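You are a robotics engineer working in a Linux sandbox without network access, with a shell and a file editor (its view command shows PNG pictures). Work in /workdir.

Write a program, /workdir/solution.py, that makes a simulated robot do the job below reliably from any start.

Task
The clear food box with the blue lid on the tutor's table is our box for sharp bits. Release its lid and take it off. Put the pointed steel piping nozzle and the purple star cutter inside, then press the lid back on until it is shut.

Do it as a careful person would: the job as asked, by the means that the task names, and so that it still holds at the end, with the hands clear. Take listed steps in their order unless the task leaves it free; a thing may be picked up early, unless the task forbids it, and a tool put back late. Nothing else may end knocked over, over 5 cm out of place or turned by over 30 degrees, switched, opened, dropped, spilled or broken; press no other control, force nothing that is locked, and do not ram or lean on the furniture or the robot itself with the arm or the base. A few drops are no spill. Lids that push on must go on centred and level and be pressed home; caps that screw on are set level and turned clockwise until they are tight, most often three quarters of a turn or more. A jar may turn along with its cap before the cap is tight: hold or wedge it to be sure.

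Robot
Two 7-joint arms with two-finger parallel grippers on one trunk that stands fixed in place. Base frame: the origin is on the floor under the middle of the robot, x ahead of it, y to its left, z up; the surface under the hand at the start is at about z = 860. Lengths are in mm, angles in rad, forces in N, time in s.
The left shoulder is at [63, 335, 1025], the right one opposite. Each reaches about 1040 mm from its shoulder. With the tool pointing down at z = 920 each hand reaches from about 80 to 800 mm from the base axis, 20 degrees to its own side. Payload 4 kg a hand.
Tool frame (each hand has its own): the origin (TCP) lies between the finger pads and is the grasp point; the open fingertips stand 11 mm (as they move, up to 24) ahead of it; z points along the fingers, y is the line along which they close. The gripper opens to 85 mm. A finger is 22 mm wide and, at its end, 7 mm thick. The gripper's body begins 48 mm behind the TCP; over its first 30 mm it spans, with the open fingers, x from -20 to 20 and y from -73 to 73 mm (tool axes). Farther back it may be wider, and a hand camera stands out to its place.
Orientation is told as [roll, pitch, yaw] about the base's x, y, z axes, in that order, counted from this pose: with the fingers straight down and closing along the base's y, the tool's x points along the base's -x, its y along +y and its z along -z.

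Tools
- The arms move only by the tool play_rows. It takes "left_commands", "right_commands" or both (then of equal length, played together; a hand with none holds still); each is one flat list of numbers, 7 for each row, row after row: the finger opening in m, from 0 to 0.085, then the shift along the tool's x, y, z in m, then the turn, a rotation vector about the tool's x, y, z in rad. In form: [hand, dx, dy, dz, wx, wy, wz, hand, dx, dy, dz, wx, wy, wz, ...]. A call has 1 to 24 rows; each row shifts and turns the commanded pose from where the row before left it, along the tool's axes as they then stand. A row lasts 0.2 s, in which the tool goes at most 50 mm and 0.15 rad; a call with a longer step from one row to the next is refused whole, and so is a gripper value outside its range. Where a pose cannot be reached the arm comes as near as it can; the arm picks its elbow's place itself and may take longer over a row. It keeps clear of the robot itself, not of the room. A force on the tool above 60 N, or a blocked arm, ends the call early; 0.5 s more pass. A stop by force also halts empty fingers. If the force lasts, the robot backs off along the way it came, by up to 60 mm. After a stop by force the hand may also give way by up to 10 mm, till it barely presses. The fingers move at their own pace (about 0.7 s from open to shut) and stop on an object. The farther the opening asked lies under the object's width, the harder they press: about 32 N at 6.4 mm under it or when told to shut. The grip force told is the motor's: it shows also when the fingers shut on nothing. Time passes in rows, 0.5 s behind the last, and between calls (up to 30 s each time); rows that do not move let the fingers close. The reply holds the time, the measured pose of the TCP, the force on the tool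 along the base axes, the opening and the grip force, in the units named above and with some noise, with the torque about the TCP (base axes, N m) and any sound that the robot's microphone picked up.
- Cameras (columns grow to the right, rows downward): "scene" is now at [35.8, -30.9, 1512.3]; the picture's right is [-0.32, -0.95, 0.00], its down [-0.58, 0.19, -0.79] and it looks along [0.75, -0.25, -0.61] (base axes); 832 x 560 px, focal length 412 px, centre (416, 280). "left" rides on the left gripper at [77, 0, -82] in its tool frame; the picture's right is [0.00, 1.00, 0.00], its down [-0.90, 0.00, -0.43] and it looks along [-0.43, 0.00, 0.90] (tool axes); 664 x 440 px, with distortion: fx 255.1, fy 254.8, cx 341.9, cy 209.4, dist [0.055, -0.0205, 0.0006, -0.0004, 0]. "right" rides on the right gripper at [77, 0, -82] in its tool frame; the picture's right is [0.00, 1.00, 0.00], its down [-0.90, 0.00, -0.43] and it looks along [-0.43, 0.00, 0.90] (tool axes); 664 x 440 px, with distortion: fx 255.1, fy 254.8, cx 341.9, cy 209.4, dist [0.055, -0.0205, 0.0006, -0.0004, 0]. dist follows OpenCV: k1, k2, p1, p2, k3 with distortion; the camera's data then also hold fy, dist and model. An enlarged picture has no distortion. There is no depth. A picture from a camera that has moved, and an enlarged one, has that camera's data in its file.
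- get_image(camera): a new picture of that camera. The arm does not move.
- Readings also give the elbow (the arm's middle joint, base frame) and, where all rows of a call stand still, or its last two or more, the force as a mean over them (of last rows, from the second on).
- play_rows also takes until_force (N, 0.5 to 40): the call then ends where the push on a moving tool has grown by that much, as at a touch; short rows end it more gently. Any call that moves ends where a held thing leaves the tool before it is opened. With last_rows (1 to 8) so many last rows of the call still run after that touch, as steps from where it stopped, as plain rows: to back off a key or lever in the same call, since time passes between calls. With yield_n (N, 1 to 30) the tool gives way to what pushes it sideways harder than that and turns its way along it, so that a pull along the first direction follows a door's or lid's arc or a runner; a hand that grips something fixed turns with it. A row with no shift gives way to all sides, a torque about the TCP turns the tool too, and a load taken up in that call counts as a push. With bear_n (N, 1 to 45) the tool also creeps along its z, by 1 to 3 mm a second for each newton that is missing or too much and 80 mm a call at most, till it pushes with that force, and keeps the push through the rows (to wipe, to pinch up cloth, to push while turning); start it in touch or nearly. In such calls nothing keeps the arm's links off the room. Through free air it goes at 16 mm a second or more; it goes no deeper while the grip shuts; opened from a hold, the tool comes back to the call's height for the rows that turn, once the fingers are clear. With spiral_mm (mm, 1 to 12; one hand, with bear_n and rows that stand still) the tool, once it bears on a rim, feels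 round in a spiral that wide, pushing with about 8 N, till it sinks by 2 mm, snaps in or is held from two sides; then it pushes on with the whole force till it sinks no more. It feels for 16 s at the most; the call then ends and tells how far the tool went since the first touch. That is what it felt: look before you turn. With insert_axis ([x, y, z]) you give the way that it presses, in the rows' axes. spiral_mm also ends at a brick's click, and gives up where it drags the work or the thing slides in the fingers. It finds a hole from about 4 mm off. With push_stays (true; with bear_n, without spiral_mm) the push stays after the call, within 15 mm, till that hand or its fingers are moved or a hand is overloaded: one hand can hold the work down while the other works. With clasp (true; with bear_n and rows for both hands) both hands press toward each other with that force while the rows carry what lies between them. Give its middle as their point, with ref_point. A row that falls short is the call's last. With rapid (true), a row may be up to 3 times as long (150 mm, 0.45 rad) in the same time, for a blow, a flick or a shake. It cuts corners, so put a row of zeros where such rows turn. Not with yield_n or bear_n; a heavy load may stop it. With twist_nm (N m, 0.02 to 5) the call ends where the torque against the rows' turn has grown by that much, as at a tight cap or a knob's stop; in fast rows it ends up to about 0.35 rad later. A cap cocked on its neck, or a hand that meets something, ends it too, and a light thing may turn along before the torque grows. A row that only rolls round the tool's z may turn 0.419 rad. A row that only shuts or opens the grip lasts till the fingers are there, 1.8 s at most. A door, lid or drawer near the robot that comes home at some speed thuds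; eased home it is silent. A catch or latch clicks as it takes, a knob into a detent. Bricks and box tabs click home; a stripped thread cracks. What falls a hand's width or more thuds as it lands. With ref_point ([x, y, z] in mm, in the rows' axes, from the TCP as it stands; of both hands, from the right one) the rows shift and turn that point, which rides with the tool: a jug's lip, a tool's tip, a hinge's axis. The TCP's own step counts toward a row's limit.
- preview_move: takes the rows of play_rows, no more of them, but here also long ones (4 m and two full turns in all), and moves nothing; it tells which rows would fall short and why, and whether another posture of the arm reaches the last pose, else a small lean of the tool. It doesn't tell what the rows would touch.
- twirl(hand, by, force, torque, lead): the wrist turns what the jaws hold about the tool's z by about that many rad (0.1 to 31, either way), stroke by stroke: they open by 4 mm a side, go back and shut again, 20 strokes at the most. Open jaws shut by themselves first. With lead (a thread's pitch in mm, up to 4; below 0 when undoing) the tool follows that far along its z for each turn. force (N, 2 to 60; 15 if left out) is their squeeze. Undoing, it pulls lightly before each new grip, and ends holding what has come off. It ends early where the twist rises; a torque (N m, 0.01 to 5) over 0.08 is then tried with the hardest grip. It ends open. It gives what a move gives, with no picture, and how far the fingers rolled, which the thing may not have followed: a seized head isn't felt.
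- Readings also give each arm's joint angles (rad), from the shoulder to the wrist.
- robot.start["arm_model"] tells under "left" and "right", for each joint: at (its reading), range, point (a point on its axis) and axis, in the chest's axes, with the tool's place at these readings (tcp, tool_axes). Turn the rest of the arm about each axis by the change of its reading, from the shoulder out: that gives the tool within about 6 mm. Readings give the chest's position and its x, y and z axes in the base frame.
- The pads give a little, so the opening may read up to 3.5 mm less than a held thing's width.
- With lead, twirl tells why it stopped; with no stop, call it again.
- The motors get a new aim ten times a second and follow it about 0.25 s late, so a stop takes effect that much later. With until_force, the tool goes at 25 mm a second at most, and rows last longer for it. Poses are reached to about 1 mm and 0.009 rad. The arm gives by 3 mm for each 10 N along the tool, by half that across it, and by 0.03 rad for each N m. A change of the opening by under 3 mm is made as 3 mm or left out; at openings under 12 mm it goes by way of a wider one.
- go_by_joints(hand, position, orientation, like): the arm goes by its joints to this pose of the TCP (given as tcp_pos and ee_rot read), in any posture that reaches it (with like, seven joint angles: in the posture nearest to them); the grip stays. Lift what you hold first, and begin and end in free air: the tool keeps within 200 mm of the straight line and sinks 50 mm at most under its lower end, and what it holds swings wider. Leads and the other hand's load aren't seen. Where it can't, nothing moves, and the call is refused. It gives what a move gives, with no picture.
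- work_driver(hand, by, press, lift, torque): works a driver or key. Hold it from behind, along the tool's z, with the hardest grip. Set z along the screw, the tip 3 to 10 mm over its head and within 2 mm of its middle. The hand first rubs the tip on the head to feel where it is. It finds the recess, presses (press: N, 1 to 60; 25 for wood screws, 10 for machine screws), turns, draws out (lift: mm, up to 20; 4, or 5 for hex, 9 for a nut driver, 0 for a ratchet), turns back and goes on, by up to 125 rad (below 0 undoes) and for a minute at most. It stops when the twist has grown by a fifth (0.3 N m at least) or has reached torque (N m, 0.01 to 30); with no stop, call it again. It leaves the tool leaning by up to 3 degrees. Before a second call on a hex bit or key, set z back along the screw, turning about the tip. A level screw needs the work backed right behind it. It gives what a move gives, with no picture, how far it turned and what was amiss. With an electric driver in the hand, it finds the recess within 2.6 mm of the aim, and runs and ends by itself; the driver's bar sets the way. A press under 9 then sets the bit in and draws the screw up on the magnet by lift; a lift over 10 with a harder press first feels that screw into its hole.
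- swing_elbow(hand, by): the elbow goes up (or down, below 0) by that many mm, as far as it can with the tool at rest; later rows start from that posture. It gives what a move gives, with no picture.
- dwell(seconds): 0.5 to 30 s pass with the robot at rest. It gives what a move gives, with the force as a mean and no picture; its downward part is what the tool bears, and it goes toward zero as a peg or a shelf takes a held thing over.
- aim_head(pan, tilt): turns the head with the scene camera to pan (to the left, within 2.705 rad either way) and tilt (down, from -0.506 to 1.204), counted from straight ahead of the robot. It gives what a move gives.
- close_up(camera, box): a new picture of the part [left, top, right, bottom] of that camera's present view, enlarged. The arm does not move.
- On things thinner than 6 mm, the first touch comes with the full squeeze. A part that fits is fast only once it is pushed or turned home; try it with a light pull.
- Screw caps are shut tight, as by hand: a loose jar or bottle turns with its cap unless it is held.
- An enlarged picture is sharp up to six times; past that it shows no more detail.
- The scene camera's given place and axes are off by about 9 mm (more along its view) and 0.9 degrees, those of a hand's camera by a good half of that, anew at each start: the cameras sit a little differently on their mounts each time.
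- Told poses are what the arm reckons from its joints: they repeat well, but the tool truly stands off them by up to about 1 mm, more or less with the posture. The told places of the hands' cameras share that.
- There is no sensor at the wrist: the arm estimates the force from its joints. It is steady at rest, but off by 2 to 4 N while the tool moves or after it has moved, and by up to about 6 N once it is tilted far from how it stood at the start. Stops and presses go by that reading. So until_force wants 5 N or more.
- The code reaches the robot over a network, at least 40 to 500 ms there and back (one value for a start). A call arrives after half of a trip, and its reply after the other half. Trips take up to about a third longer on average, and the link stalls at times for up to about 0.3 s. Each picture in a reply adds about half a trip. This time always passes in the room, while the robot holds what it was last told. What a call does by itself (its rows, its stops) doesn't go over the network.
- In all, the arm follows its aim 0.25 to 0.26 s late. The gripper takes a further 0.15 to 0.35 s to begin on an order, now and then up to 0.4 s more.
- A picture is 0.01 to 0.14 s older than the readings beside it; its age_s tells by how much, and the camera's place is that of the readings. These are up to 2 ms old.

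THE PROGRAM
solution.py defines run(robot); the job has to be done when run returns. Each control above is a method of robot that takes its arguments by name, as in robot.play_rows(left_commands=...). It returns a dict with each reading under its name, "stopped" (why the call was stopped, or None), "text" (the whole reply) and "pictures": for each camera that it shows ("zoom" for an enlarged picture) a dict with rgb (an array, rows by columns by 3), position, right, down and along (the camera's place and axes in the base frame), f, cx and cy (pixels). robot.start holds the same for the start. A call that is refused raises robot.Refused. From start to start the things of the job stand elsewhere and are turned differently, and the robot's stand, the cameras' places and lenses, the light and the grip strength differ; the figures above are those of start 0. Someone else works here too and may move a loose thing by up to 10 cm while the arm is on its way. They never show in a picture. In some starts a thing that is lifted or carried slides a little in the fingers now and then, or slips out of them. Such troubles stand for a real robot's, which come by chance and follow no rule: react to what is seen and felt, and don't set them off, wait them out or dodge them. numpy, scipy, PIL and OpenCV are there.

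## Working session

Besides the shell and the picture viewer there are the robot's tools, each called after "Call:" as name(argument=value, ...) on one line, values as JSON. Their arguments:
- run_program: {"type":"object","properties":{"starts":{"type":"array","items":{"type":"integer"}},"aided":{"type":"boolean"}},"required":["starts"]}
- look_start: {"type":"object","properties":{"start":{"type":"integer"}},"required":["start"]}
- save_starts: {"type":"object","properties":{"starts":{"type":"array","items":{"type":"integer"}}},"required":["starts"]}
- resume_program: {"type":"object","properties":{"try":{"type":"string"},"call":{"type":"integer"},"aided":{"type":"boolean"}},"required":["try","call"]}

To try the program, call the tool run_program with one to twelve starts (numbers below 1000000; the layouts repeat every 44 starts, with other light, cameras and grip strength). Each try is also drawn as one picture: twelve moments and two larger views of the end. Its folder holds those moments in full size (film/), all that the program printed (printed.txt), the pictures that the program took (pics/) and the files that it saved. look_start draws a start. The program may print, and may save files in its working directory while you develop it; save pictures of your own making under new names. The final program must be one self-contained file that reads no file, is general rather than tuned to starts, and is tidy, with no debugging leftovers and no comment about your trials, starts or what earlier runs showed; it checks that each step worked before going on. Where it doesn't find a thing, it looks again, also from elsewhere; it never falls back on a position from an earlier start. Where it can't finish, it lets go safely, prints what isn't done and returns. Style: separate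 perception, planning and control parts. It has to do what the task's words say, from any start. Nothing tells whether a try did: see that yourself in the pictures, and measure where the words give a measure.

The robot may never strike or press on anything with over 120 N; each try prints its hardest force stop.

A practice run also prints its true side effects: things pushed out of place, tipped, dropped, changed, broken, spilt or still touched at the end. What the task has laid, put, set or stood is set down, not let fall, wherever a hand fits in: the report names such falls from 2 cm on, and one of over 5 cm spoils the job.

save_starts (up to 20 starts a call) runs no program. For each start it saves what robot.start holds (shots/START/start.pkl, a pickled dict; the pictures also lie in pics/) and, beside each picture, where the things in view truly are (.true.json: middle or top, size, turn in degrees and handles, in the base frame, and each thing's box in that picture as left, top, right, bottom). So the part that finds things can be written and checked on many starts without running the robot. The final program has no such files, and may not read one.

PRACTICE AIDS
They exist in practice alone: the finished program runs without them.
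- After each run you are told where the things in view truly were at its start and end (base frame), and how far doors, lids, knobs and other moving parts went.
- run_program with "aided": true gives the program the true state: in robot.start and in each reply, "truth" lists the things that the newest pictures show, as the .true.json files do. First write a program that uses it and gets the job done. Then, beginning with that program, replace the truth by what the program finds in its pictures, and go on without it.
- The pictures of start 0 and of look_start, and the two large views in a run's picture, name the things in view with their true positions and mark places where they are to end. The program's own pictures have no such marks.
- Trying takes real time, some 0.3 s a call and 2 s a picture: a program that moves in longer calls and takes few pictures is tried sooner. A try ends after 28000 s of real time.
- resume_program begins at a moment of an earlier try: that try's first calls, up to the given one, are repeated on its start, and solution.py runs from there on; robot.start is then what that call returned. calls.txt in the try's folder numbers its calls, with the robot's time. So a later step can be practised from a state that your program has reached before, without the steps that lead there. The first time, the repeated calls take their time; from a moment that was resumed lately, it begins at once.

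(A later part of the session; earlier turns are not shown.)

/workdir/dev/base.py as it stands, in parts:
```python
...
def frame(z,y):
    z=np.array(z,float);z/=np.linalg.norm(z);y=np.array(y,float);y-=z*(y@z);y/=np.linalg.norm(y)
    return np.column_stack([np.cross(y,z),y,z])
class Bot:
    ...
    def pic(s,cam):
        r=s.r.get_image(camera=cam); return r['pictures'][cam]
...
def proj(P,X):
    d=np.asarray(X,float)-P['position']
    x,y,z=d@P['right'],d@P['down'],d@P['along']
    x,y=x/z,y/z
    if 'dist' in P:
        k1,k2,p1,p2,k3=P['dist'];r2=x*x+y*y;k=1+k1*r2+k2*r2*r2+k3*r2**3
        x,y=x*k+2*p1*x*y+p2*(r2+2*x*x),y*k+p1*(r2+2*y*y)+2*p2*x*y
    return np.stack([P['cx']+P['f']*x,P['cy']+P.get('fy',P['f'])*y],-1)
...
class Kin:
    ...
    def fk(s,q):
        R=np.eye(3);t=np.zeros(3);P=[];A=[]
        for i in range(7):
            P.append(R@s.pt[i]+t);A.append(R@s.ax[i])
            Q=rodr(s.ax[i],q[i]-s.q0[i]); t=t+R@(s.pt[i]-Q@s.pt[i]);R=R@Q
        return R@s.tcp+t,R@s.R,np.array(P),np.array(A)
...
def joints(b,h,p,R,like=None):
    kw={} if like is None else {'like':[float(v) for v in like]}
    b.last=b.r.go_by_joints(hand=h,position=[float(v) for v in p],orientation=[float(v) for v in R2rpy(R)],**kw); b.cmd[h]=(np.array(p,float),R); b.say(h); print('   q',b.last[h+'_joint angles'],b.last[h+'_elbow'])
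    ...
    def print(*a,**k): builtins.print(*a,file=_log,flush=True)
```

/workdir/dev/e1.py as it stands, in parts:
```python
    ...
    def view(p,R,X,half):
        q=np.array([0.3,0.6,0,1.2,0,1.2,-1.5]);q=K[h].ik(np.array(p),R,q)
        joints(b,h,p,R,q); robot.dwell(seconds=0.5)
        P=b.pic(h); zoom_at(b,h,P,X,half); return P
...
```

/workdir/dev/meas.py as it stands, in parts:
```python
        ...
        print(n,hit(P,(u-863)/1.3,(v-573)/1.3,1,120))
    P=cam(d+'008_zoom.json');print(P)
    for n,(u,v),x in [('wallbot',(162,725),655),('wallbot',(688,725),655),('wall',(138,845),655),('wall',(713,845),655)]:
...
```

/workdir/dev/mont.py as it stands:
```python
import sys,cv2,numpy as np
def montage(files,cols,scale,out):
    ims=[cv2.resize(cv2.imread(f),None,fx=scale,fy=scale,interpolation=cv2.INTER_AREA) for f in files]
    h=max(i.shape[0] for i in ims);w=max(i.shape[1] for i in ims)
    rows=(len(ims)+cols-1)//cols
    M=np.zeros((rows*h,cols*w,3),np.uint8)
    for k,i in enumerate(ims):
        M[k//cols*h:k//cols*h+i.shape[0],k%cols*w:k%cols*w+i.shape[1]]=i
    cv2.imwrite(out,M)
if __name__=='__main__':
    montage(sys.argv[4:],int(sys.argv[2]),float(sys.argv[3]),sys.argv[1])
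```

View /tmp/m1.png

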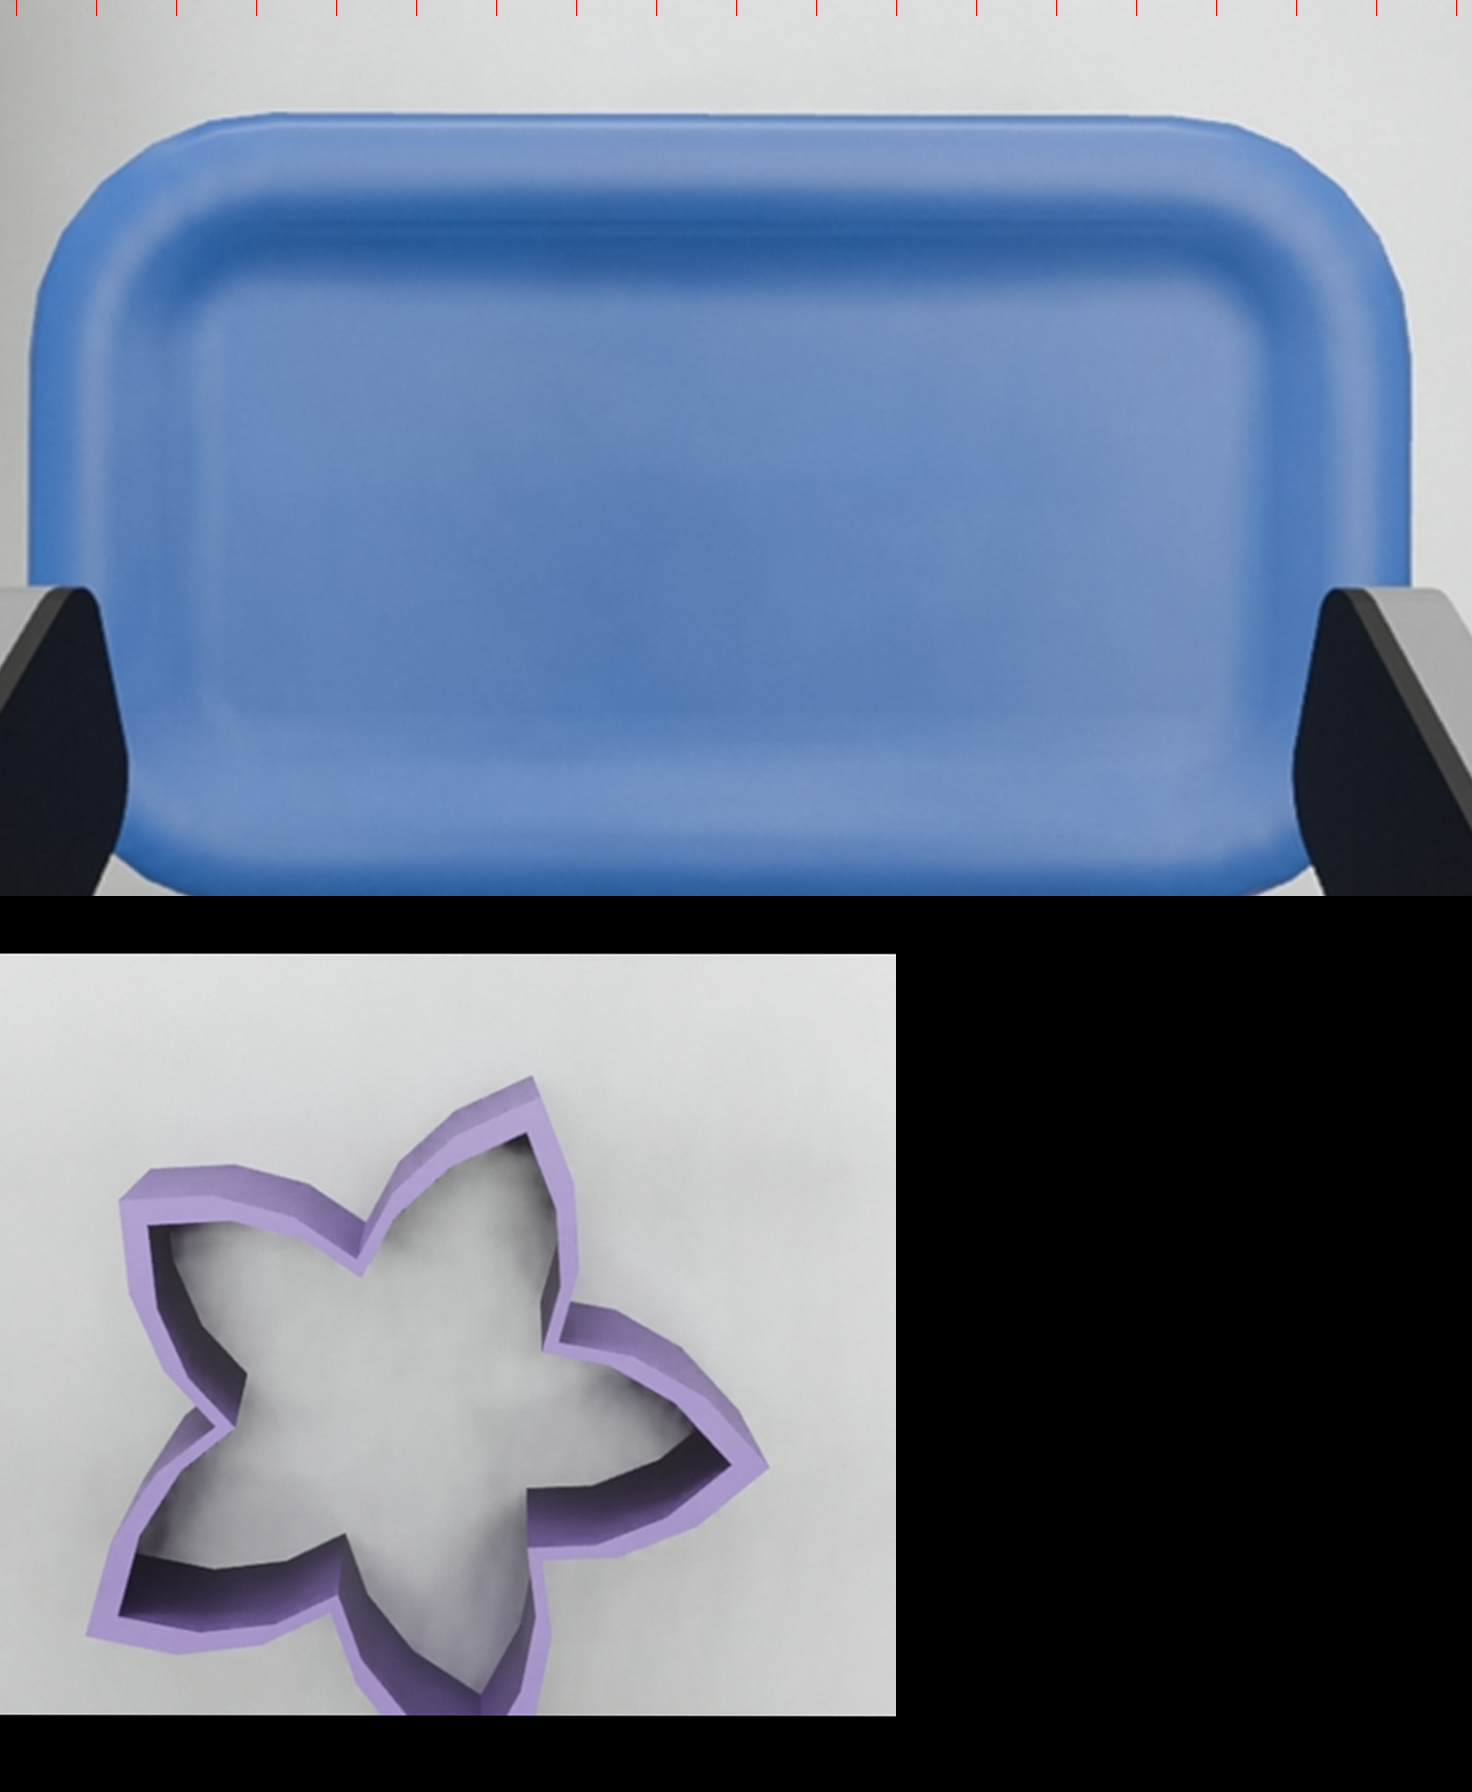

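```bash
mkdir -p /workdir/src; cd /workdir; cat > src/a_geometry.py <<'E'
"""Open the clear food box, put the piping nozzle and the star cutter in, and shut it again.

Lengths are in mm, angles in rad, and poses are 4 x 4 matrices in the base frame. The parts are:
geometry, perception, planning, control, and the job that ties them together.
"""
import itertools
from dataclasses import dataclass, field, replace

import cv2
import numpy as np
from scipy.optimize import least_squares
from scipy.spatial.transform import Rotation

# =====================================================================================
# Geometry
# =====================================================================================

HANDS = ('left', 'right')
TABLE_Z = 860.0
UP = np.array([0.0, 0.0, 1.0])
FINGERS_DOWN = np.diag([-1.0, 1.0, -1.0])


class Trouble(Exception):
    """A step could not be done."""


def pose(position=(0, 0, 0), axes=None):
    T = np.eye(4)
    T[:3, 3] = position
    if axes is not None:
        T[:3, :3] = axes
    return T


def turn(x=0.0, y=0.0, z=0.0):
    """The pose that only turns, by this rotation vector."""
    return pose(axes=Rotation.from_rotvec([x, y, z]).as_matrix())


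def shift(x=0.0, y=0.0, z=0.0):
    return pose((x, y, z))


def nudge(step):
    """The pose of a shift and a rotation vector, given as six numbers."""
    return shift(*step[:3]) @ turn(*step[3:])


def step_of(T):
    return np.r_[T[:3, 3], Rotation.from_matrix(T[:3, :3]).as_rotvec()]


def inverse(T):
    return pose(-T[:3, :3].T @ T[:3, 3], T[:3, :3].T)


def apply(T, points):
    return points @ T[:3, :3].T + T[:3, 3]


def upright(x, y, z, yaw=0.0):
    return shift(x, y, z) @ turn(z=yaw)


def yaw_of(T):
    return np.arctan2(T[1, 0], T[0, 0])


def tilt_of(T):
    return np.arccos(np.clip(T[2, 2], -1, 1))


def apart(A, B):
    """Distance and angle between two poses."""
    step = step_of(inverse(A) @ B)
    return np.linalg.norm(step[:3]), np.linalg.norm(step[3:])


def between(A, B, share):
    step = step_of(inverse(A) @ B)
    return A @ nudge(step * share)


def aim(heading, dip, roll=0.0):
    """Tool axes with the fingers pointing along a heading, dip under the horizontal.

    At roll 0 the fingers close horizontally and the camera rides on top.
    """
    along = np.array([np.cos(heading) * np.cos(dip), np.sin(heading) * np.cos(dip), -np.sin(dip)])
    closing = np.array([np.sin(heading), -np.cos(heading), 0.0])
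    return pose(axes=np.column_stack([np.cross(closing, along), closing, along])) @ turn(z=roll)


def rounded_outline(half_length, half_width, radius, z, segments=6):
    """The corners of a rounded rectangle whose length lies along x."""
    points = []
    for quarter, (sx, sy) in enumerate([(1, 1), (-1, 1), (-1, -1), (1, -1)]):
        for angle in (quarter + np.linspace(0, 1, segments + 1)) * np.pi / 2:
            points.append([sx * (half_length - radius) + radius * np.cos(angle),
                           sy * (half_width - radius) + radius * np.sin(angle), z])
    return np.array(points)


def cuboid(xs, ys, zs):
    return np.array(list(itertools.product(xs, ys, zs)), float)
E
cat > /tmp/core.py <<'E'
import sys,json
exec(open('/workdir/src/a_geometry.py').read())
def load(f):
    P=json.load(open(f+'.json'));P['rgb']=cv2.imread(f+'.png')[:,:,::-1].copy();return P
class View:
    def __init__(self,picture,mount=np.eye(4),half=0.5):
        self.f=float(picture['f']); self.centre=np.array([picture['cx'],picture['cy']])-half
        rgb=np.asarray(picture['rgb'],np.float32)
        if picture.get('dist') is not None:
            lens=np.array([[self.f,0,self.centre[0]],[0,picture.get('fy',self.f),self.centre[1]],[0,0,1]])
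            ideal=lens.copy();ideal[1,1]=self.f
            rgb=cv2.undistort(rgb,lens,np.array(picture['dist'],float),None,ideal)
        self.rgb=rgb
        axes=np.column_stack([picture['right'],picture['down'],picture['along']])
        self.told=pose(picture['position'],Rotation.from_matrix(axes).as_matrix())
        self.pose=self.told@mount
    def pixels(self,local): return self.centre+self.f*local[...,:2]/local[...,2:]
    def project(self,points): return self.pixels(apply(inverse(self.pose),points))
def outline(view,parts,T,spacing=3.0):
    L=inverse(view.pose)@T
    hulls=[]
    for part in parts:
        px=view.pixels(apply(L,part)); order=cv2.convexHull(px.astype(np.float32),returnPoints=False)[:,0]
        a=px[order];e=np.roll(a,-1,0)-a;n=np.column_stack([e[:,1],-e[:,0]]);n/=np.linalg.norm(n,axis=1,keepdims=True)+1e-9
        hulls.append((part[order],a,n))
    P=[];N=[]
    for i,(v,a,n) in enumerate(hulls):
        w=np.roll(v,-1,0);ln=np.linalg.norm(w-v,axis=1);s=np.r_[0,np.cumsum(ln)]
        at=np.arange(spacing/2,s[-1],spacing);k=np.searchsorted(s,at)-1
        p=v[k]+(w-v)[k]*((at-s[k])/ln[k])[:,None];px=view.pixels(apply(L,p))+0.3*n[k]
        keep=np.ones(len(p),bool)
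        for j,(_,a2,n2) in enumerate(hulls):
            if j!=i: keep&=(px@n2.T-(a2*n2).sum(1)).max(1)>0
        P.append(p[keep]);N.append(n[k][keep])
    return np.vstack(P),np.vstack(N)
def edges(feature,px,n,reach):
    t=np.arange(-reach-1,reach+1.01,0.5)
    g=(px[:,None]+t[None,:,None]*n[:,None]).astype(np.float32)
    prof=cv2.remap(feature,g[...,0],g[...,1],cv2.INTER_LINEAR,borderValue=np.nan)
    drop=np.nan_to_num(prof[:,:-2]-prof[:,2:]);t=t[1:-1]
    k=np.argmax(drop[:,1:-1],1)+1;i=np.arange(len(k))
    a,b,c=drop[i,k-1],drop[i,k],drop[i,k+1]
    off=t[k]+0.25*np.clip((c-a)/np.maximum(2*b-a-c,1e-6),-2,2)
    return off,b
def fit(view,feature,parts,T,sigma,reaches=(12,8,5,3,2,2),least=6):
    T0=T
    for reach in reaches:
        P,N=outline(view,parts,T);L=inverse(view.pose)@T
        X=apply(L,P);px=view.pixels(X)
        off,st=edges(feature,px,N,reach)
        g=np.column_stack([N,-(N*X[:,:2]).sum(1)/X[:,2]])*view.f/X[:,2:]@L[:3,:3]
        J=np.hstack([g,np.cross(P,g)])
        d=np.zeros(6);e0=step_of(inverse(T0)@T)
        for sc in (reach,reach/2,reach/4,reach/6):
            w=(st>least)/(1+((off-J@d)/sc)**2)**2
            d=np.linalg.solve(J.T@(J*w[:,None])+np.diag(sigma**-2.),J.T@(w*off)-e0/sigma**2)
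        T=T@nudge(d)
    res=off-J@d;good=(st>least)&(abs(res)<1.5)
    return T,P[good],N[good],(px+off[:,None]*N)[good],res[good],good.mean()
E
cat > /tmp/t.py <<'E'
exec(open('/tmp/core.py').read())
d='/workdir/runs/017_start6/pics/'
def lid(r=30,z1=13,a=1.5,z2=15.5,b=5,top=17,hl=85,hw=49,fl=86.5):
    body=np.vstack([rounded_outline(hl-i,hw-i,r-i,z) for i,z in [(0,0),(0,z1),(a,z2),(b,top)]])
    return [body]+[cuboid([s*(fl-3),s*fl],[-25,25],[-10,12]) for s in(1,-1)]
names=['008_zoom','014_zoom','019_zoom','024_zoom','029_zoom','034_zoom','039_zoom']
wide=['007_right','013_right','018_right','023_right','028_right','033_right','038_right']
T0=upright(630,28,911,np.pi/2)
sig=np.array([50,50,50,1,1,1.])
def feat(v): return cv2.GaussianBlur(v.rgb[...,2]-v.rgb[...,0],(0,0),0.7)
V=[View(load(d+n)) for n in names];F=[feat(v) for v in V]
Ts=[fit(v,f,lid(),T0,sig,reaches=(25,20,12,8,5,3,2,2))[0] for v,f in zip(V,F)]
for half in (0,0.5):
  for n,w,T in zip(names,wide,Ts):
    for m in (n,w):
        v=View(load(d+m),half=half);T1,P,N,px,res,g=fit(v,feat(v),lid(),T,sig,reaches=(5,3,2,2))
        print(half,m,step_of(inverse(T0)@T1).round(3),round(res.std(),2),round(g,2))
ims=[]
for v,f,T in zip(V,F,Ts):
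    im=cv2.resize(v.rgb[...,::-1].astype(np.uint8),None,fx=2,fy=2)
    P,N=outline(v,lid(),T);px=v.project(apply(T,P));off,st=edges(f,px,N,4)
    for p,n,o,s in zip(px,N,off,st):
        if s>6: cv2.line(im,tuple((p*2+.5).astype(int)),tuple(((p+n*o*10)*2+.5).astype(int)),(0,0,255))
    ims.append(im[:880])
cv2.imwrite('/tmp/m1.png',cv2.resize(np.vstack([np.hstack(ims[0:2]),np.hstack(ims[2:4]),np.hstack(ims[5:7])]),None,fx=.7,fy=.7,interpolation=cv2.INTER_AREA))
E
python /tmp/t.py
```

```text
0 008_zoom [ 1.976e+00  7.793e+00 -8.530e-01  5.400e-02 -3.000e-03 -3.000e-03] 0.45 0.69
0 007_right [ 2.337e+00  7.462e+00 -1.295e+00  4.600e-02  1.000e-03 -1.000e-03] 0.44 0.82
0 014_zoom [-7.452e+00  3.418e+00 -2.270e-01  1.400e-02  9.000e-03 -3.000e-03] 0.33 0.79
0 013_right [-7.764e+00  3.524e+00 -2.900e-02  1.200e-02  5.000e-03 -4.000e-03] 0.49 0.95
0 019_zoom [-7.555e+00  3.526e+00 -2.551e+00  5.200e-02  7.000e-03 -1.000e-03] 0.3 0.8
0 018_right [-7.169e+00  3.565e+00 -2.678e+00  4.000e-03  5.000e-03  0.000e+00] 0.26 0.89
0 024_zoom [ 2.412e+00  6.030e+00 -1.789e+00  1.300e-02 -5.000e-03  0.000e+00] 0.25 0.74
0 023_right [ 2.775e+00  5.575e+00 -2.252e+00  1.100e-02 -1.000e-03 -0.000e+00] 0.29 0.76
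0 029_zoom [-2.516e+00  6.992e+00 -1.695e+00  0.000e+00  8.000e-03 -2.000e-03] 0.35 0.77
0 028_right [-2.294e+00  6.831e+00 -2.022e+00  4.000e-03  8.000e-03 -1.000e-03] 0.52 0.92
0 034_zoom [-3.880e+00 -5.932e+00  4.950e+00 -2.400e-02  2.000e-03 -6.000e-03] 0.5 0.92
0 033_right [-3.996e+00 -4.766e+00  4.381e+00  2.100e-02  2.000e-03 -9.000e-03] 0.58 0.9
0 039_zoom [ 6.859e+00 -7.790e-01  4.550e+00 -1.700e-02 -1.100e-02  4.000e-03] 0.43 0.77
0 038_right [ 6.705e+00 -1.643e+00  4.312e+00 -1.800e-02 -1.600e-02  6.000e-03] 0.5 0.85
0.5 008_zoom [ 1.829e+00  7.955e+00 -8.570e-01  5.400e-02 -3.000e-03 -3.000e-03] 0.45 0.69
0.5 007_right [ 1.903e+00  7.844e+00 -1.286e+00  4.600e-02 -1.000e-03 -2.000e-03] 0.44 0.81
0.5 014_zoom [-7.733e+00  3.185e+00 -2.090e-01  1.700e-02  9.000e-03 -3.000e-03] 0.32 0.79
0.5 013_right [-8.062e+00  3.140e+00 -7.400e-02  1.500e-02  8.000e-03 -3.000e-03] 0.46 0.93
0.5 019_zoom [-7.733e+00  3.285e+00 -2.657e+00  5.100e-02  9.000e-03 -1.000e-03] 0.31 0.8
0.5 018_right [-7.491e+00  3.170e+00 -2.885e+00  7.000e-03  6.000e-03 -0.000e+00] 0.26 0.89
0.5 024_zoom [ 2.168e+00  6.200e+00 -2.017e+00  1.100e-02 -5.000e-03 -0.000e+00] 0.25 0.74
0.5 023_right [ 2.273e+00  5.910e+00 -2.503e+00  1.400e-02 -2.000e-03 -0.000e+00] 0.3 0.76
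0.5 029_zoom [-2.799e+00  6.983e+00 -1.755e+00  1.000e-03  9.000e-03 -2.000e-03] 0.35 0.77
0.5 028_right [-2.895e+00  6.791e+00 -2.305e+00 -2.000e-03  7.000e-03 -1.000e-03] 0.5 0.91
0.5 034_zoom [-3.731e+00 -6.021e+00  5.090e+00 -2.500e-02  1.000e-03 -6.000e-03] 0.48 0.91
0.5 033_right [-3.494e+00 -5.090e+00  4.675e+00  2.000e-02  4.000e-03 -1.100e-02] 0.57 0.89
0.5 039_zoom [ 7.017e+00 -5.650e-01  4.464e+00 -1.600e-02 -1.100e-02  5.000e-03] 0.42 0.77
0.5 038_right [ 7.013e+00 -1.250e+00  4.123e+00 -1.600e-02 -1.500e-02  7.000e-03] 0.5 0.84
```

View /tmp/m1.png

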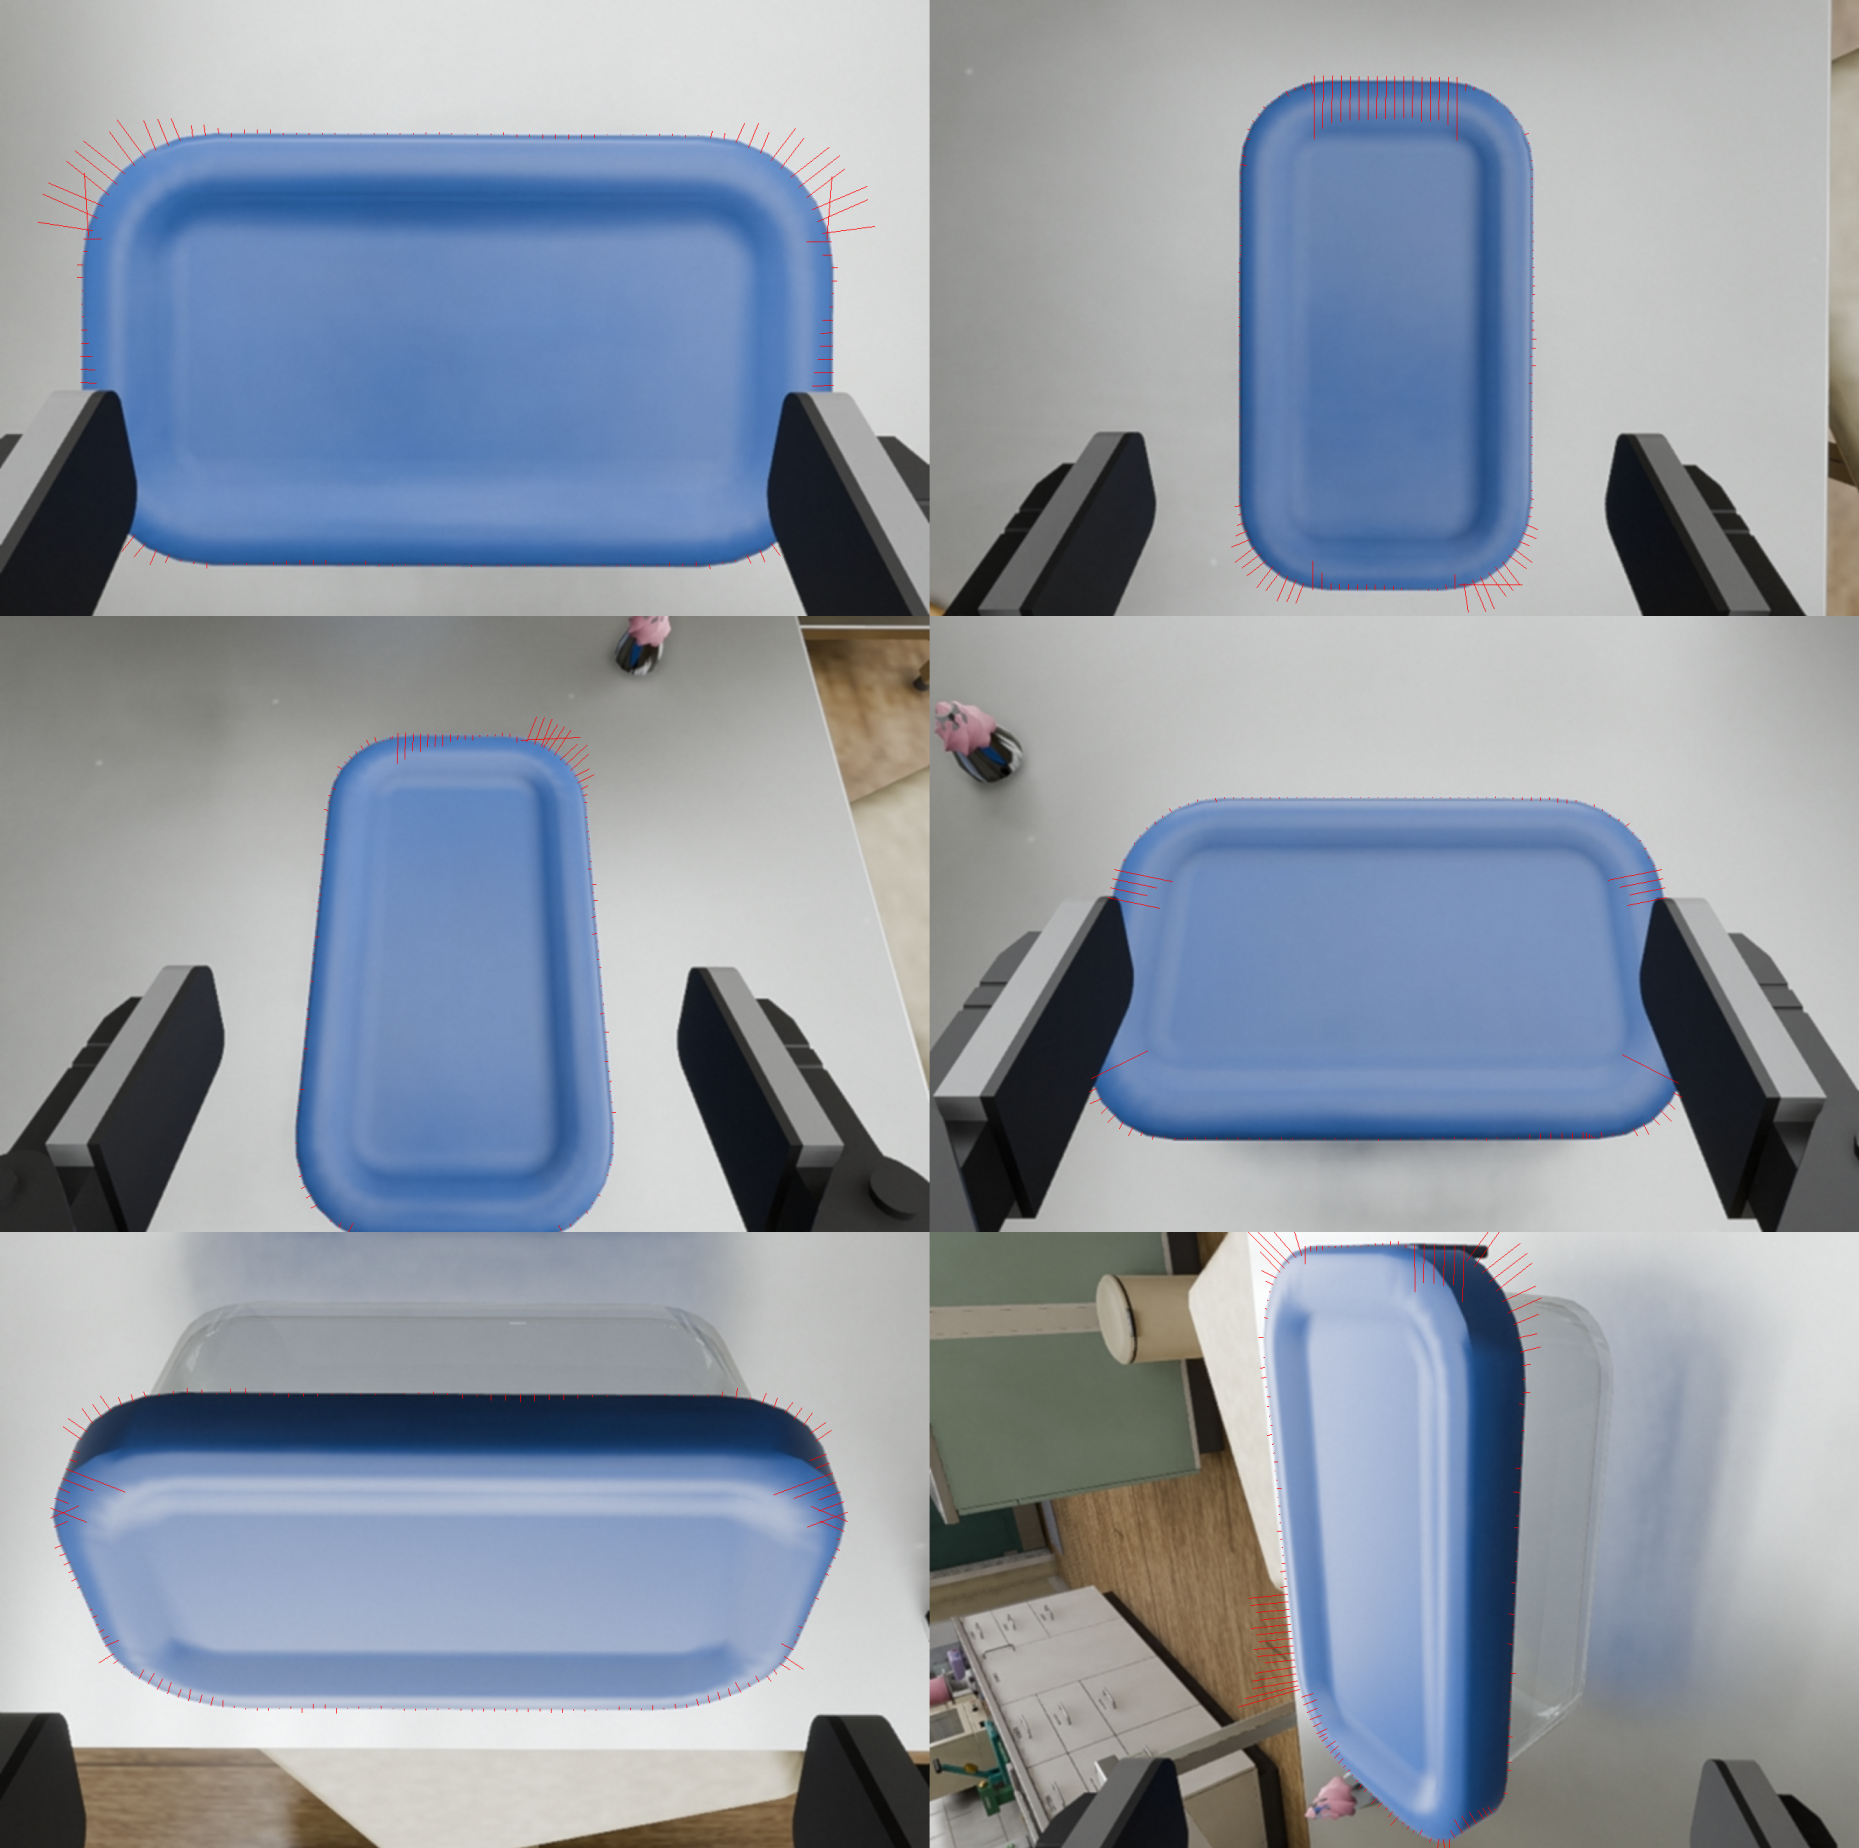

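```bash
cd /workdir; cat > /tmp/t.py <<'E'
exec(open('/tmp/core.py').read())
np.set_printoptions(suppress=True,precision=3,linewidth=150)
d='/workdir/runs/017_start6/pics/'
def lid(hl=85,hw=49,r=30,z1=13,a=1.5,z2=15.5,b=5,top=17):
    return [np.vstack([rounded_outline(hl-i,hw-i,r-i,z) for i,z in [(0,0),(0,z1),(a,z2),(b,top)]])]
names=['008_zoom','014_zoom','019_zoom','024_zoom','029_zoom','034_zoom','039_zoom']
T0=upright(630,28,911,np.pi/2)
sig=np.array([50,50,50,1,1,1.])
def feat(v): return cv2.GaussianBlur(np.maximum(v.rgb[...,2]-v.rgb[...,0],-3),(0,0),0.7)
V=[View(load(d+n)) for n in names];F=[feat(v) for v in V]
obs=[fit(v,f,lid(),T0,sig,reaches=(25,20,12,8,5,3,3,3)) for v,f in zip(V,F)]
pts=[]
for v,f,o in zip(V,F,obs):
    P,N=outline(v,lid(),o[0],2);px=v.project(apply(o[0],P));off,st=edges(f,px,N,4);k=st>12
    pts.append((px+off[:,None]*N)[k])
def res(x):
    sh=x[:8];cam=nudge(x[8:14]);T=T0@nudge([x[14],x[15],0,0,0,x[16]]);out=[]
    for i,(v,p) in enumerate(zip(V,pts)):
        L=inverse(v.told@cam@nudge(x[17+6*i:23+6*i]))@T
        px=v.pixels(apply(L,lid(*sh)[0]));a=px[cv2.convexHull(px.astype('f4'),returnPoints=False)[:,0]]
        e=np.roll(a,-1,0)-a;n=np.column_stack([e[:,1],-e[:,0]]);n/=np.linalg.norm(n,axis=1,keepdims=True)
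        r=(p@n.T-(a*n).sum(1)).max(1)/0.3
        out.append(np.sign(r)*np.sqrt(2*np.log1p(r*r/2)))
    out.append(x[17:]/np.tile([.3,.3,.3,.002,.002,.002],7));out.append([(x[7]-17)/0.3]);out.append((x[:7]-[85,49,30,13,1.5,15.5,5])/[.3,.3,2,2,2,2,2])
    return np.concatenate(out)
x=np.r_[85,49,30,13,1.5,15.5,5,17,np.zeros(9+42)]
st=np.array([step_of(inverse(v.told)@T0@inverse(o[0])@v.told) for v,o in zip(V,obs)]);print(st)
x[8:11]=[3,7,0]
s=least_squares(res,x,x_scale='jac',max_nfev=80)
print(s.x[:8],s.x[8:14],s.x[14:17]);print(s.x[17:].reshape(7,6));print(np.sqrt(np.mean(s.fun**2)))
E
time python /tmp/t.py
```

```text
[[  0.926  -7.494   1.041  -0.      0.004  -0.003]
 [  1.614  -4.288  -0.061   0.017   0.007  -0.004]
 [  1.205  -8.004   0.804  -0.      0.008  -0.005]
 [ -0.062 -10.567   0.824  -0.016   0.007  -0.004]
 [ -1.282  -4.345   0.406   0.015   0.015  -0.006]
 [  2.901  -4.059   0.705   0.015   0.003  -0.003]
 [  1.224  -3.769   0.843   0.013   0.012  -0.001]]
[84.842 48.8   29.436 13.056  0.037 15.356  5.    17.   ] [ 1.576 -4.611 -1.304  0.011  0.006 -0.004] [-1.323  0.525  0.001]
[[ 0.187  0.127  0.017  0.    -0.    -0.001]
 [-0.238  0.002 -0.39  -0.001 -0.    -0.   ]
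 [-0.217 -0.432 -0.409 -0.001 -0.001 -0.001]
 [ 0.221  0.034  0.221 -0.     0.    -0.   ]
 [-0.073  0.062 -0.247 -0.001 -0.    -0.001]
 [-0.06   0.257  0.018  0.001 -0.002  0.   ]
 [ 0.18  -0.05   0.79   0.001  0.004  0.003]]
0.6332618120285611
real	0m6.949s
user	0m9.808s
sys	0m0.081s
```

```bash
cd /workdir; sed -i 's/x=np.r_\[85,49,30,13,1.5,15.5,5,17,/x=np.r_[85,49,30,14,0.5,15.5,1.5,17,/; s/(x\[:7\]-\[85,49,30,13,1.5,15.5,5\])/(x[:7]-[85,49,30,14,0.5,15.5,1.5])/' /tmp/t.py; python /tmp/t.py | tail -9
```

```text
[84.794 48.722 29.358 14.     0.5   15.5   -0.11  15.547] [ 1.462 -4.919 -1.703  0.009  0.006 -0.005] [-1.275  0.728  0.002]
[[ 0.2    0.301  0.046  0.    -0.    -0.001]
 [-0.277  0.098 -0.423 -0.    -0.001 -0.001]
 [-0.248 -0.479 -0.406 -0.    -0.002 -0.001]
 [ 0.176 -0.426  0.375 -0.002  0.    -0.   ]
 [-0.134  0.15  -0.317 -0.    -0.    -0.001]
 [-0.068  0.36  -0.107  0.002 -0.001  0.   ]
 [ 0.352 -0.005  0.832  0.001  0.004  0.003]]
0.6666687557759409
```

```bash
cd /workdir; P=runs/016_start; python dev/mont.py /tmp/m1.png 2 1 ${P}0/pics/007_scene.png ${P}4/pics/007_scene.png ${P}43/pics/007_scene.png shots/19/pics/000_scene.png; python - <<'E'
import pickle,numpy as np
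s=pickle.load(open('shots/0/start.pkl','rb'))
print(s.keys()); print(s['arm_model']['left']); print({k:v for k,v in s['pictures']['left'].items() if k!='rgb'})
E
```

```text
dict_keys(['stopped', 'text', 'clock', 'left_tcp_pos', 'left_ee_rot', 'left_contact_force', 'left_moment', 'left_finger_gap', 'left_grasp_force', 'left_joint angles', 'left_elbow', 'right_tcp_pos', 'right_ee_rot', 'right_contact_force', 'right_moment', 'right_finger_gap', 'right_grasp_force', 'right_joint angles', 'right_elbow', 'chest position', 'chest axes', 'head pan, tilt', 'pictures', 'arm_model'])
{'at': [0.48922, 0.09931, -0.11903, 1.3727, 0.01379, 1.67028, 2.53422], 'range': [[-3.05433, 3.05433], [-2.19911, 2.19911], [-3.05433, 3.05433], [0.03491, 2.53073], [-3.05433, 3.05433], [-2.04204, 2.04204], [-3.05433, 3.05433]], 'point': [[60.0, 330.0, -128.4], [62.5, 334.7, 0.0], [83.9, 330.6, 209.3], [98.7, 315.5, 418.8], [265.5, 192.1, 439.6], [352.0, 131.9, 450.1], [352.1, 132.0, 282.6]], 'axis': [[0.0, 0.0, -1.0], [0.4699, 0.8827, 0.0], [0.0875, -0.0466, 0.9951], [0.5709, 0.821, -0.0118], [0.8176, -0.5671, 0.0994], [0.5698, 0.8218, 0.0019], [0.0011, 0.0016, -1.0]], 'slides': [False, False, False, False, False, False, False], 'tcp': [352.2, 132.2, 140.6], 'tool_axes': [[-1.0, -0.0011, -0.0011], [-0.0011, 1.0, 0.0016], [0.0011, 0.0016, -1.0]]}
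{'position': array([ 275.2,  132.8, 1246.9]), 'right': array([-4.0e-04,  1.0e+00,  1.5e-03]), 'down': array([ 9.029e-01, -2.000e-04,  4.299e-01]), 'along': array([ 0.4299,  0.0015, -0.9029]), 'f': 255.1, 'cx': 341.9, 'cy': 209.4, 'fy': 254.8, 'dist': array([ 0.055 , -0.0205,  0.0006, -0.0004,  0.    ]), 'model': 'radial', 'age_s': 0.04}[ WARN:0@0.021] global loadsave.cpp:275 findDecoder imread_('runs/016_start4/pics/007_scene.png'): can't open/read file: check file path/integrity
Traceback (most recent call last):
  File "/workdir/dev/mont.py", line 11, in <module>
    montage(sys.argv[4:],int(sys.argv[2]),float(sys.argv[3]),sys.argv[1])
    ~~~~~~~^^^^^^^^^^^^^^^^^^^^^^^^^^^^^^^^^^^^^^^^^^^^^^^^^^^^^^^^^^^^^^
  File "/workdir/dev/mont.py", line 3, in montage
    ims=[cv2.resize(cv2.imread(f),None,fx=scale,fy=scale,interpolation=cv2.INTER_AREA) for f in files]
         ~~~~~~~~~~^^^^^^^^^^^^^^^^^^^^^^^^^^^^^^^^^^^^^^^^^^^^^^^^^^^^^^^^^^^^^^^^^^^
cv2.error: OpenCV(4.12.0) /io/opencv/modules/imgproc/src/resize.cpp:4208: error: (-215:Assertion failed) !ssize.empty() in function 'resize'
```

View /tmp/m1.png

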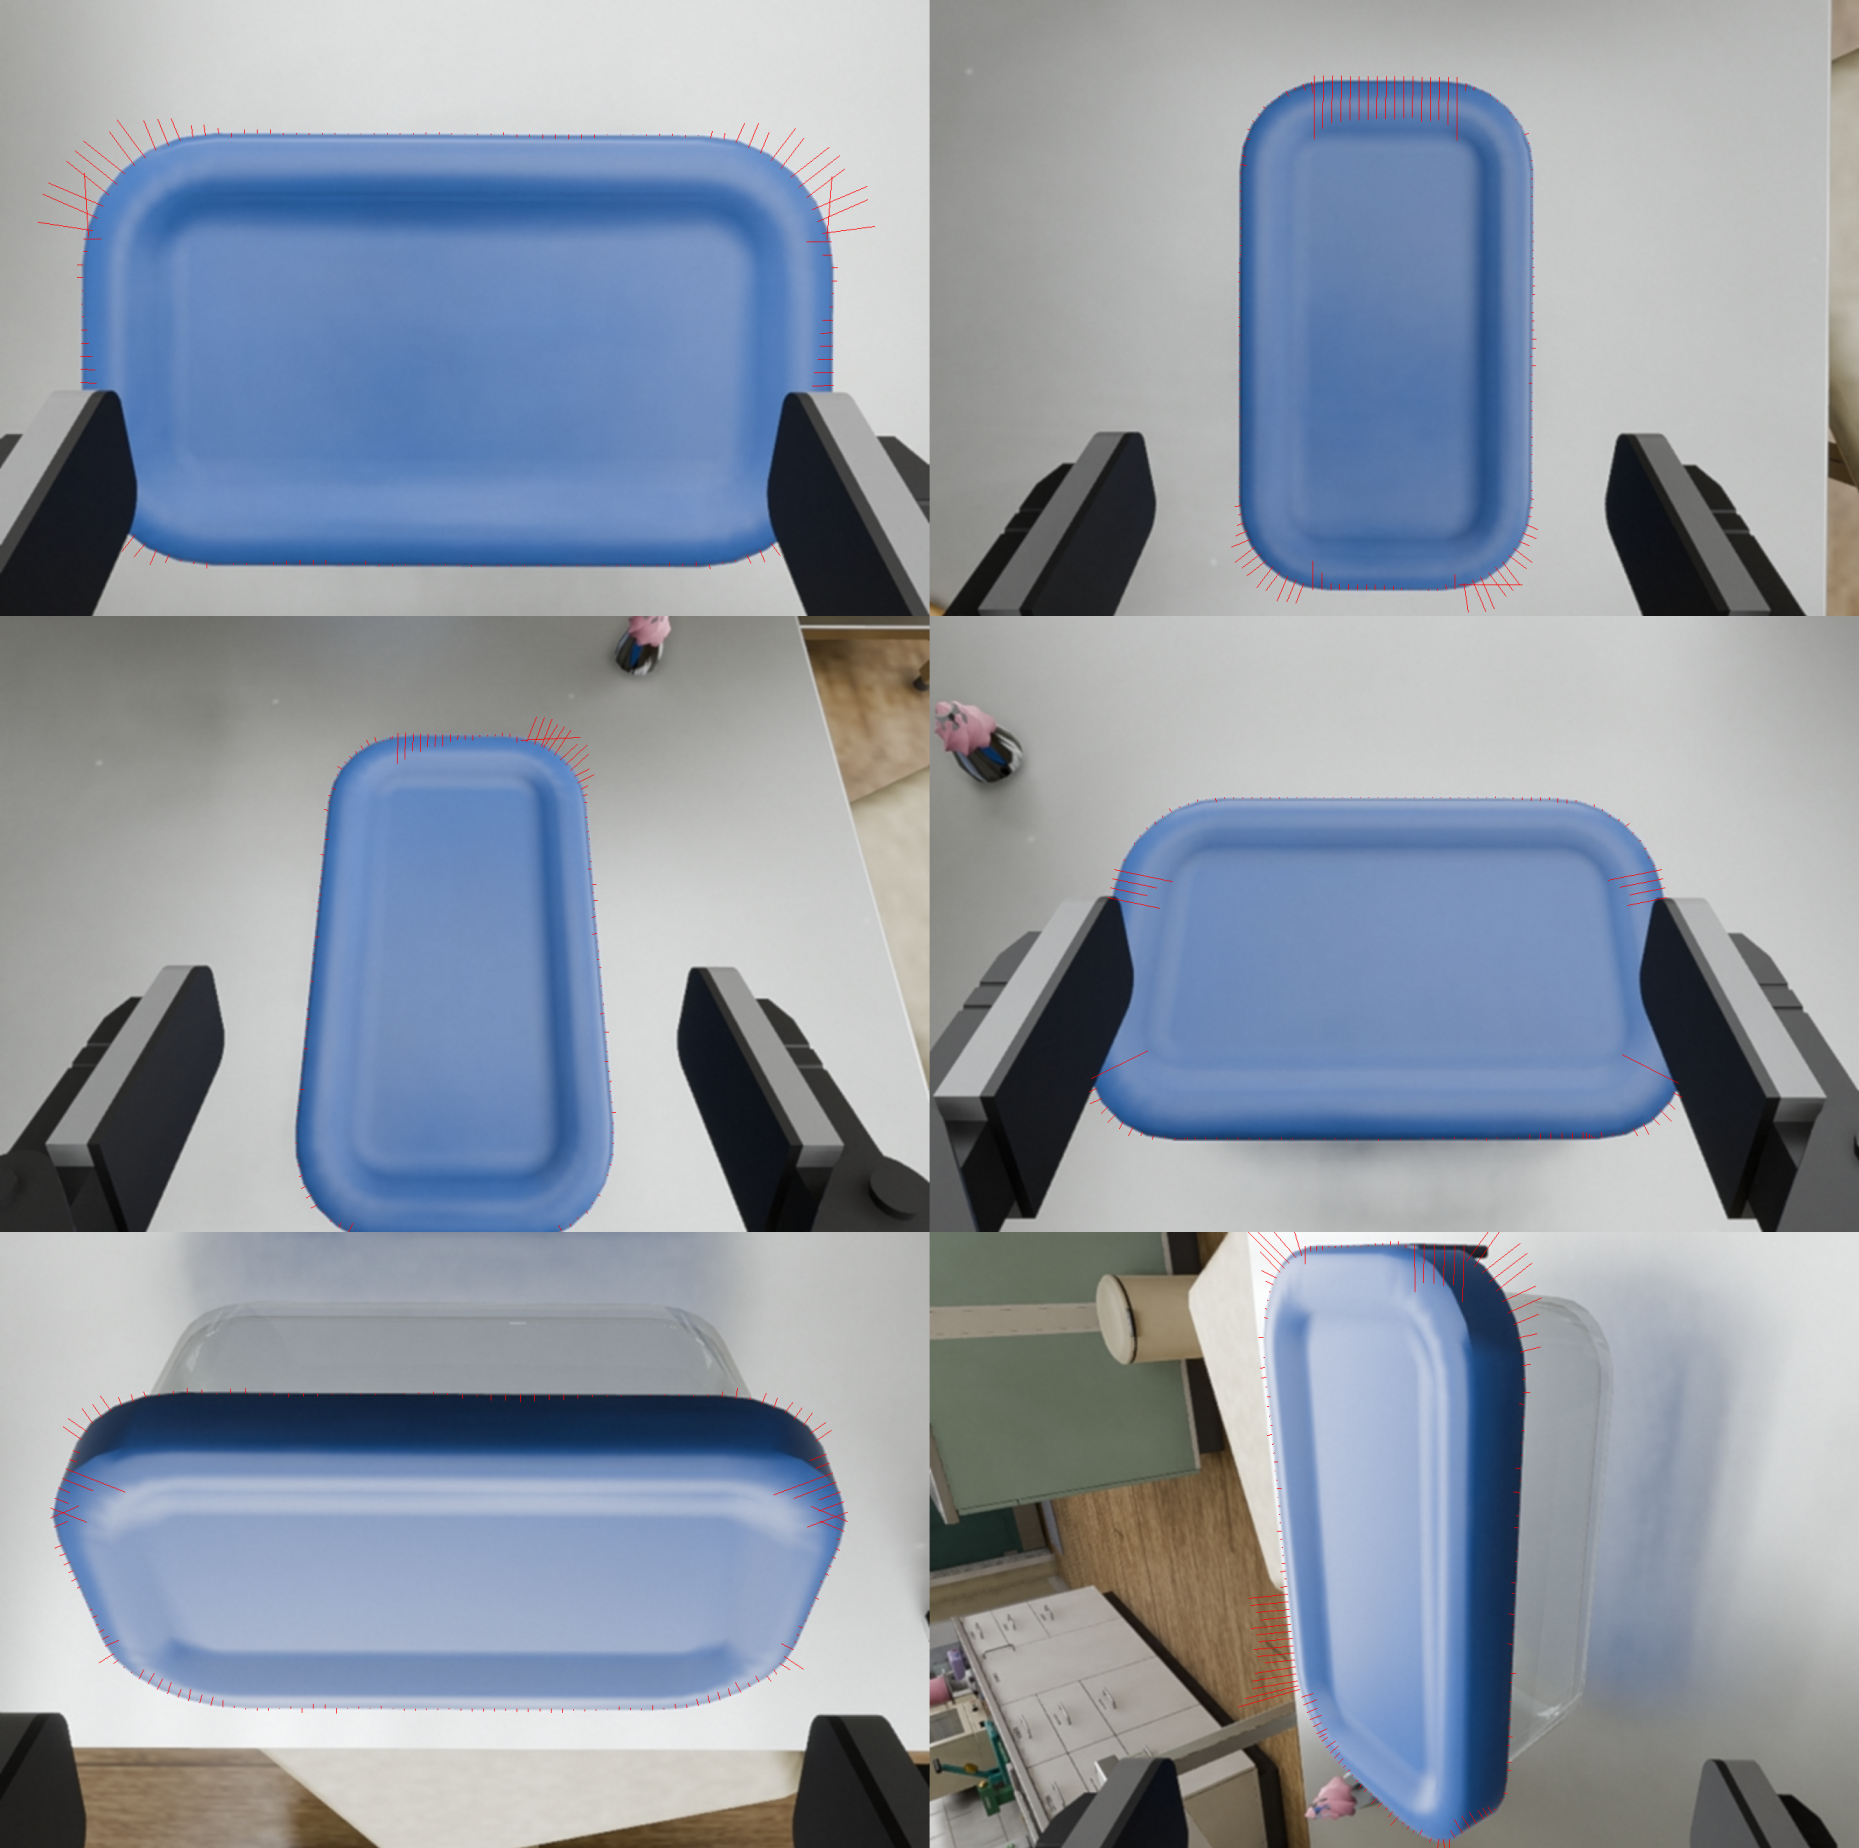

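```bash
cd /workdir; cat > dev/e2.py <<'E'
def run(robot):
    b=Bot(robot)
    K={h:Kin(robot.start,h) for h in ('left','right')}
    for h,s in (('left',-1),('right',1)):
        q=np.array([s*0.7,0.1,0,1.2,0,1.7,0]); p,R,_,_=K[h].fk(q)
        try: joints(b,h,p,R,q)
        except Exception as e: print('REFUSED',h,e)
    robot.aim_head(pan=0.0,tilt=0.88)
    b.pic('scene')
E
cat dev/base.py dev/e2.py > solution.py
```

```text
(no output)
```

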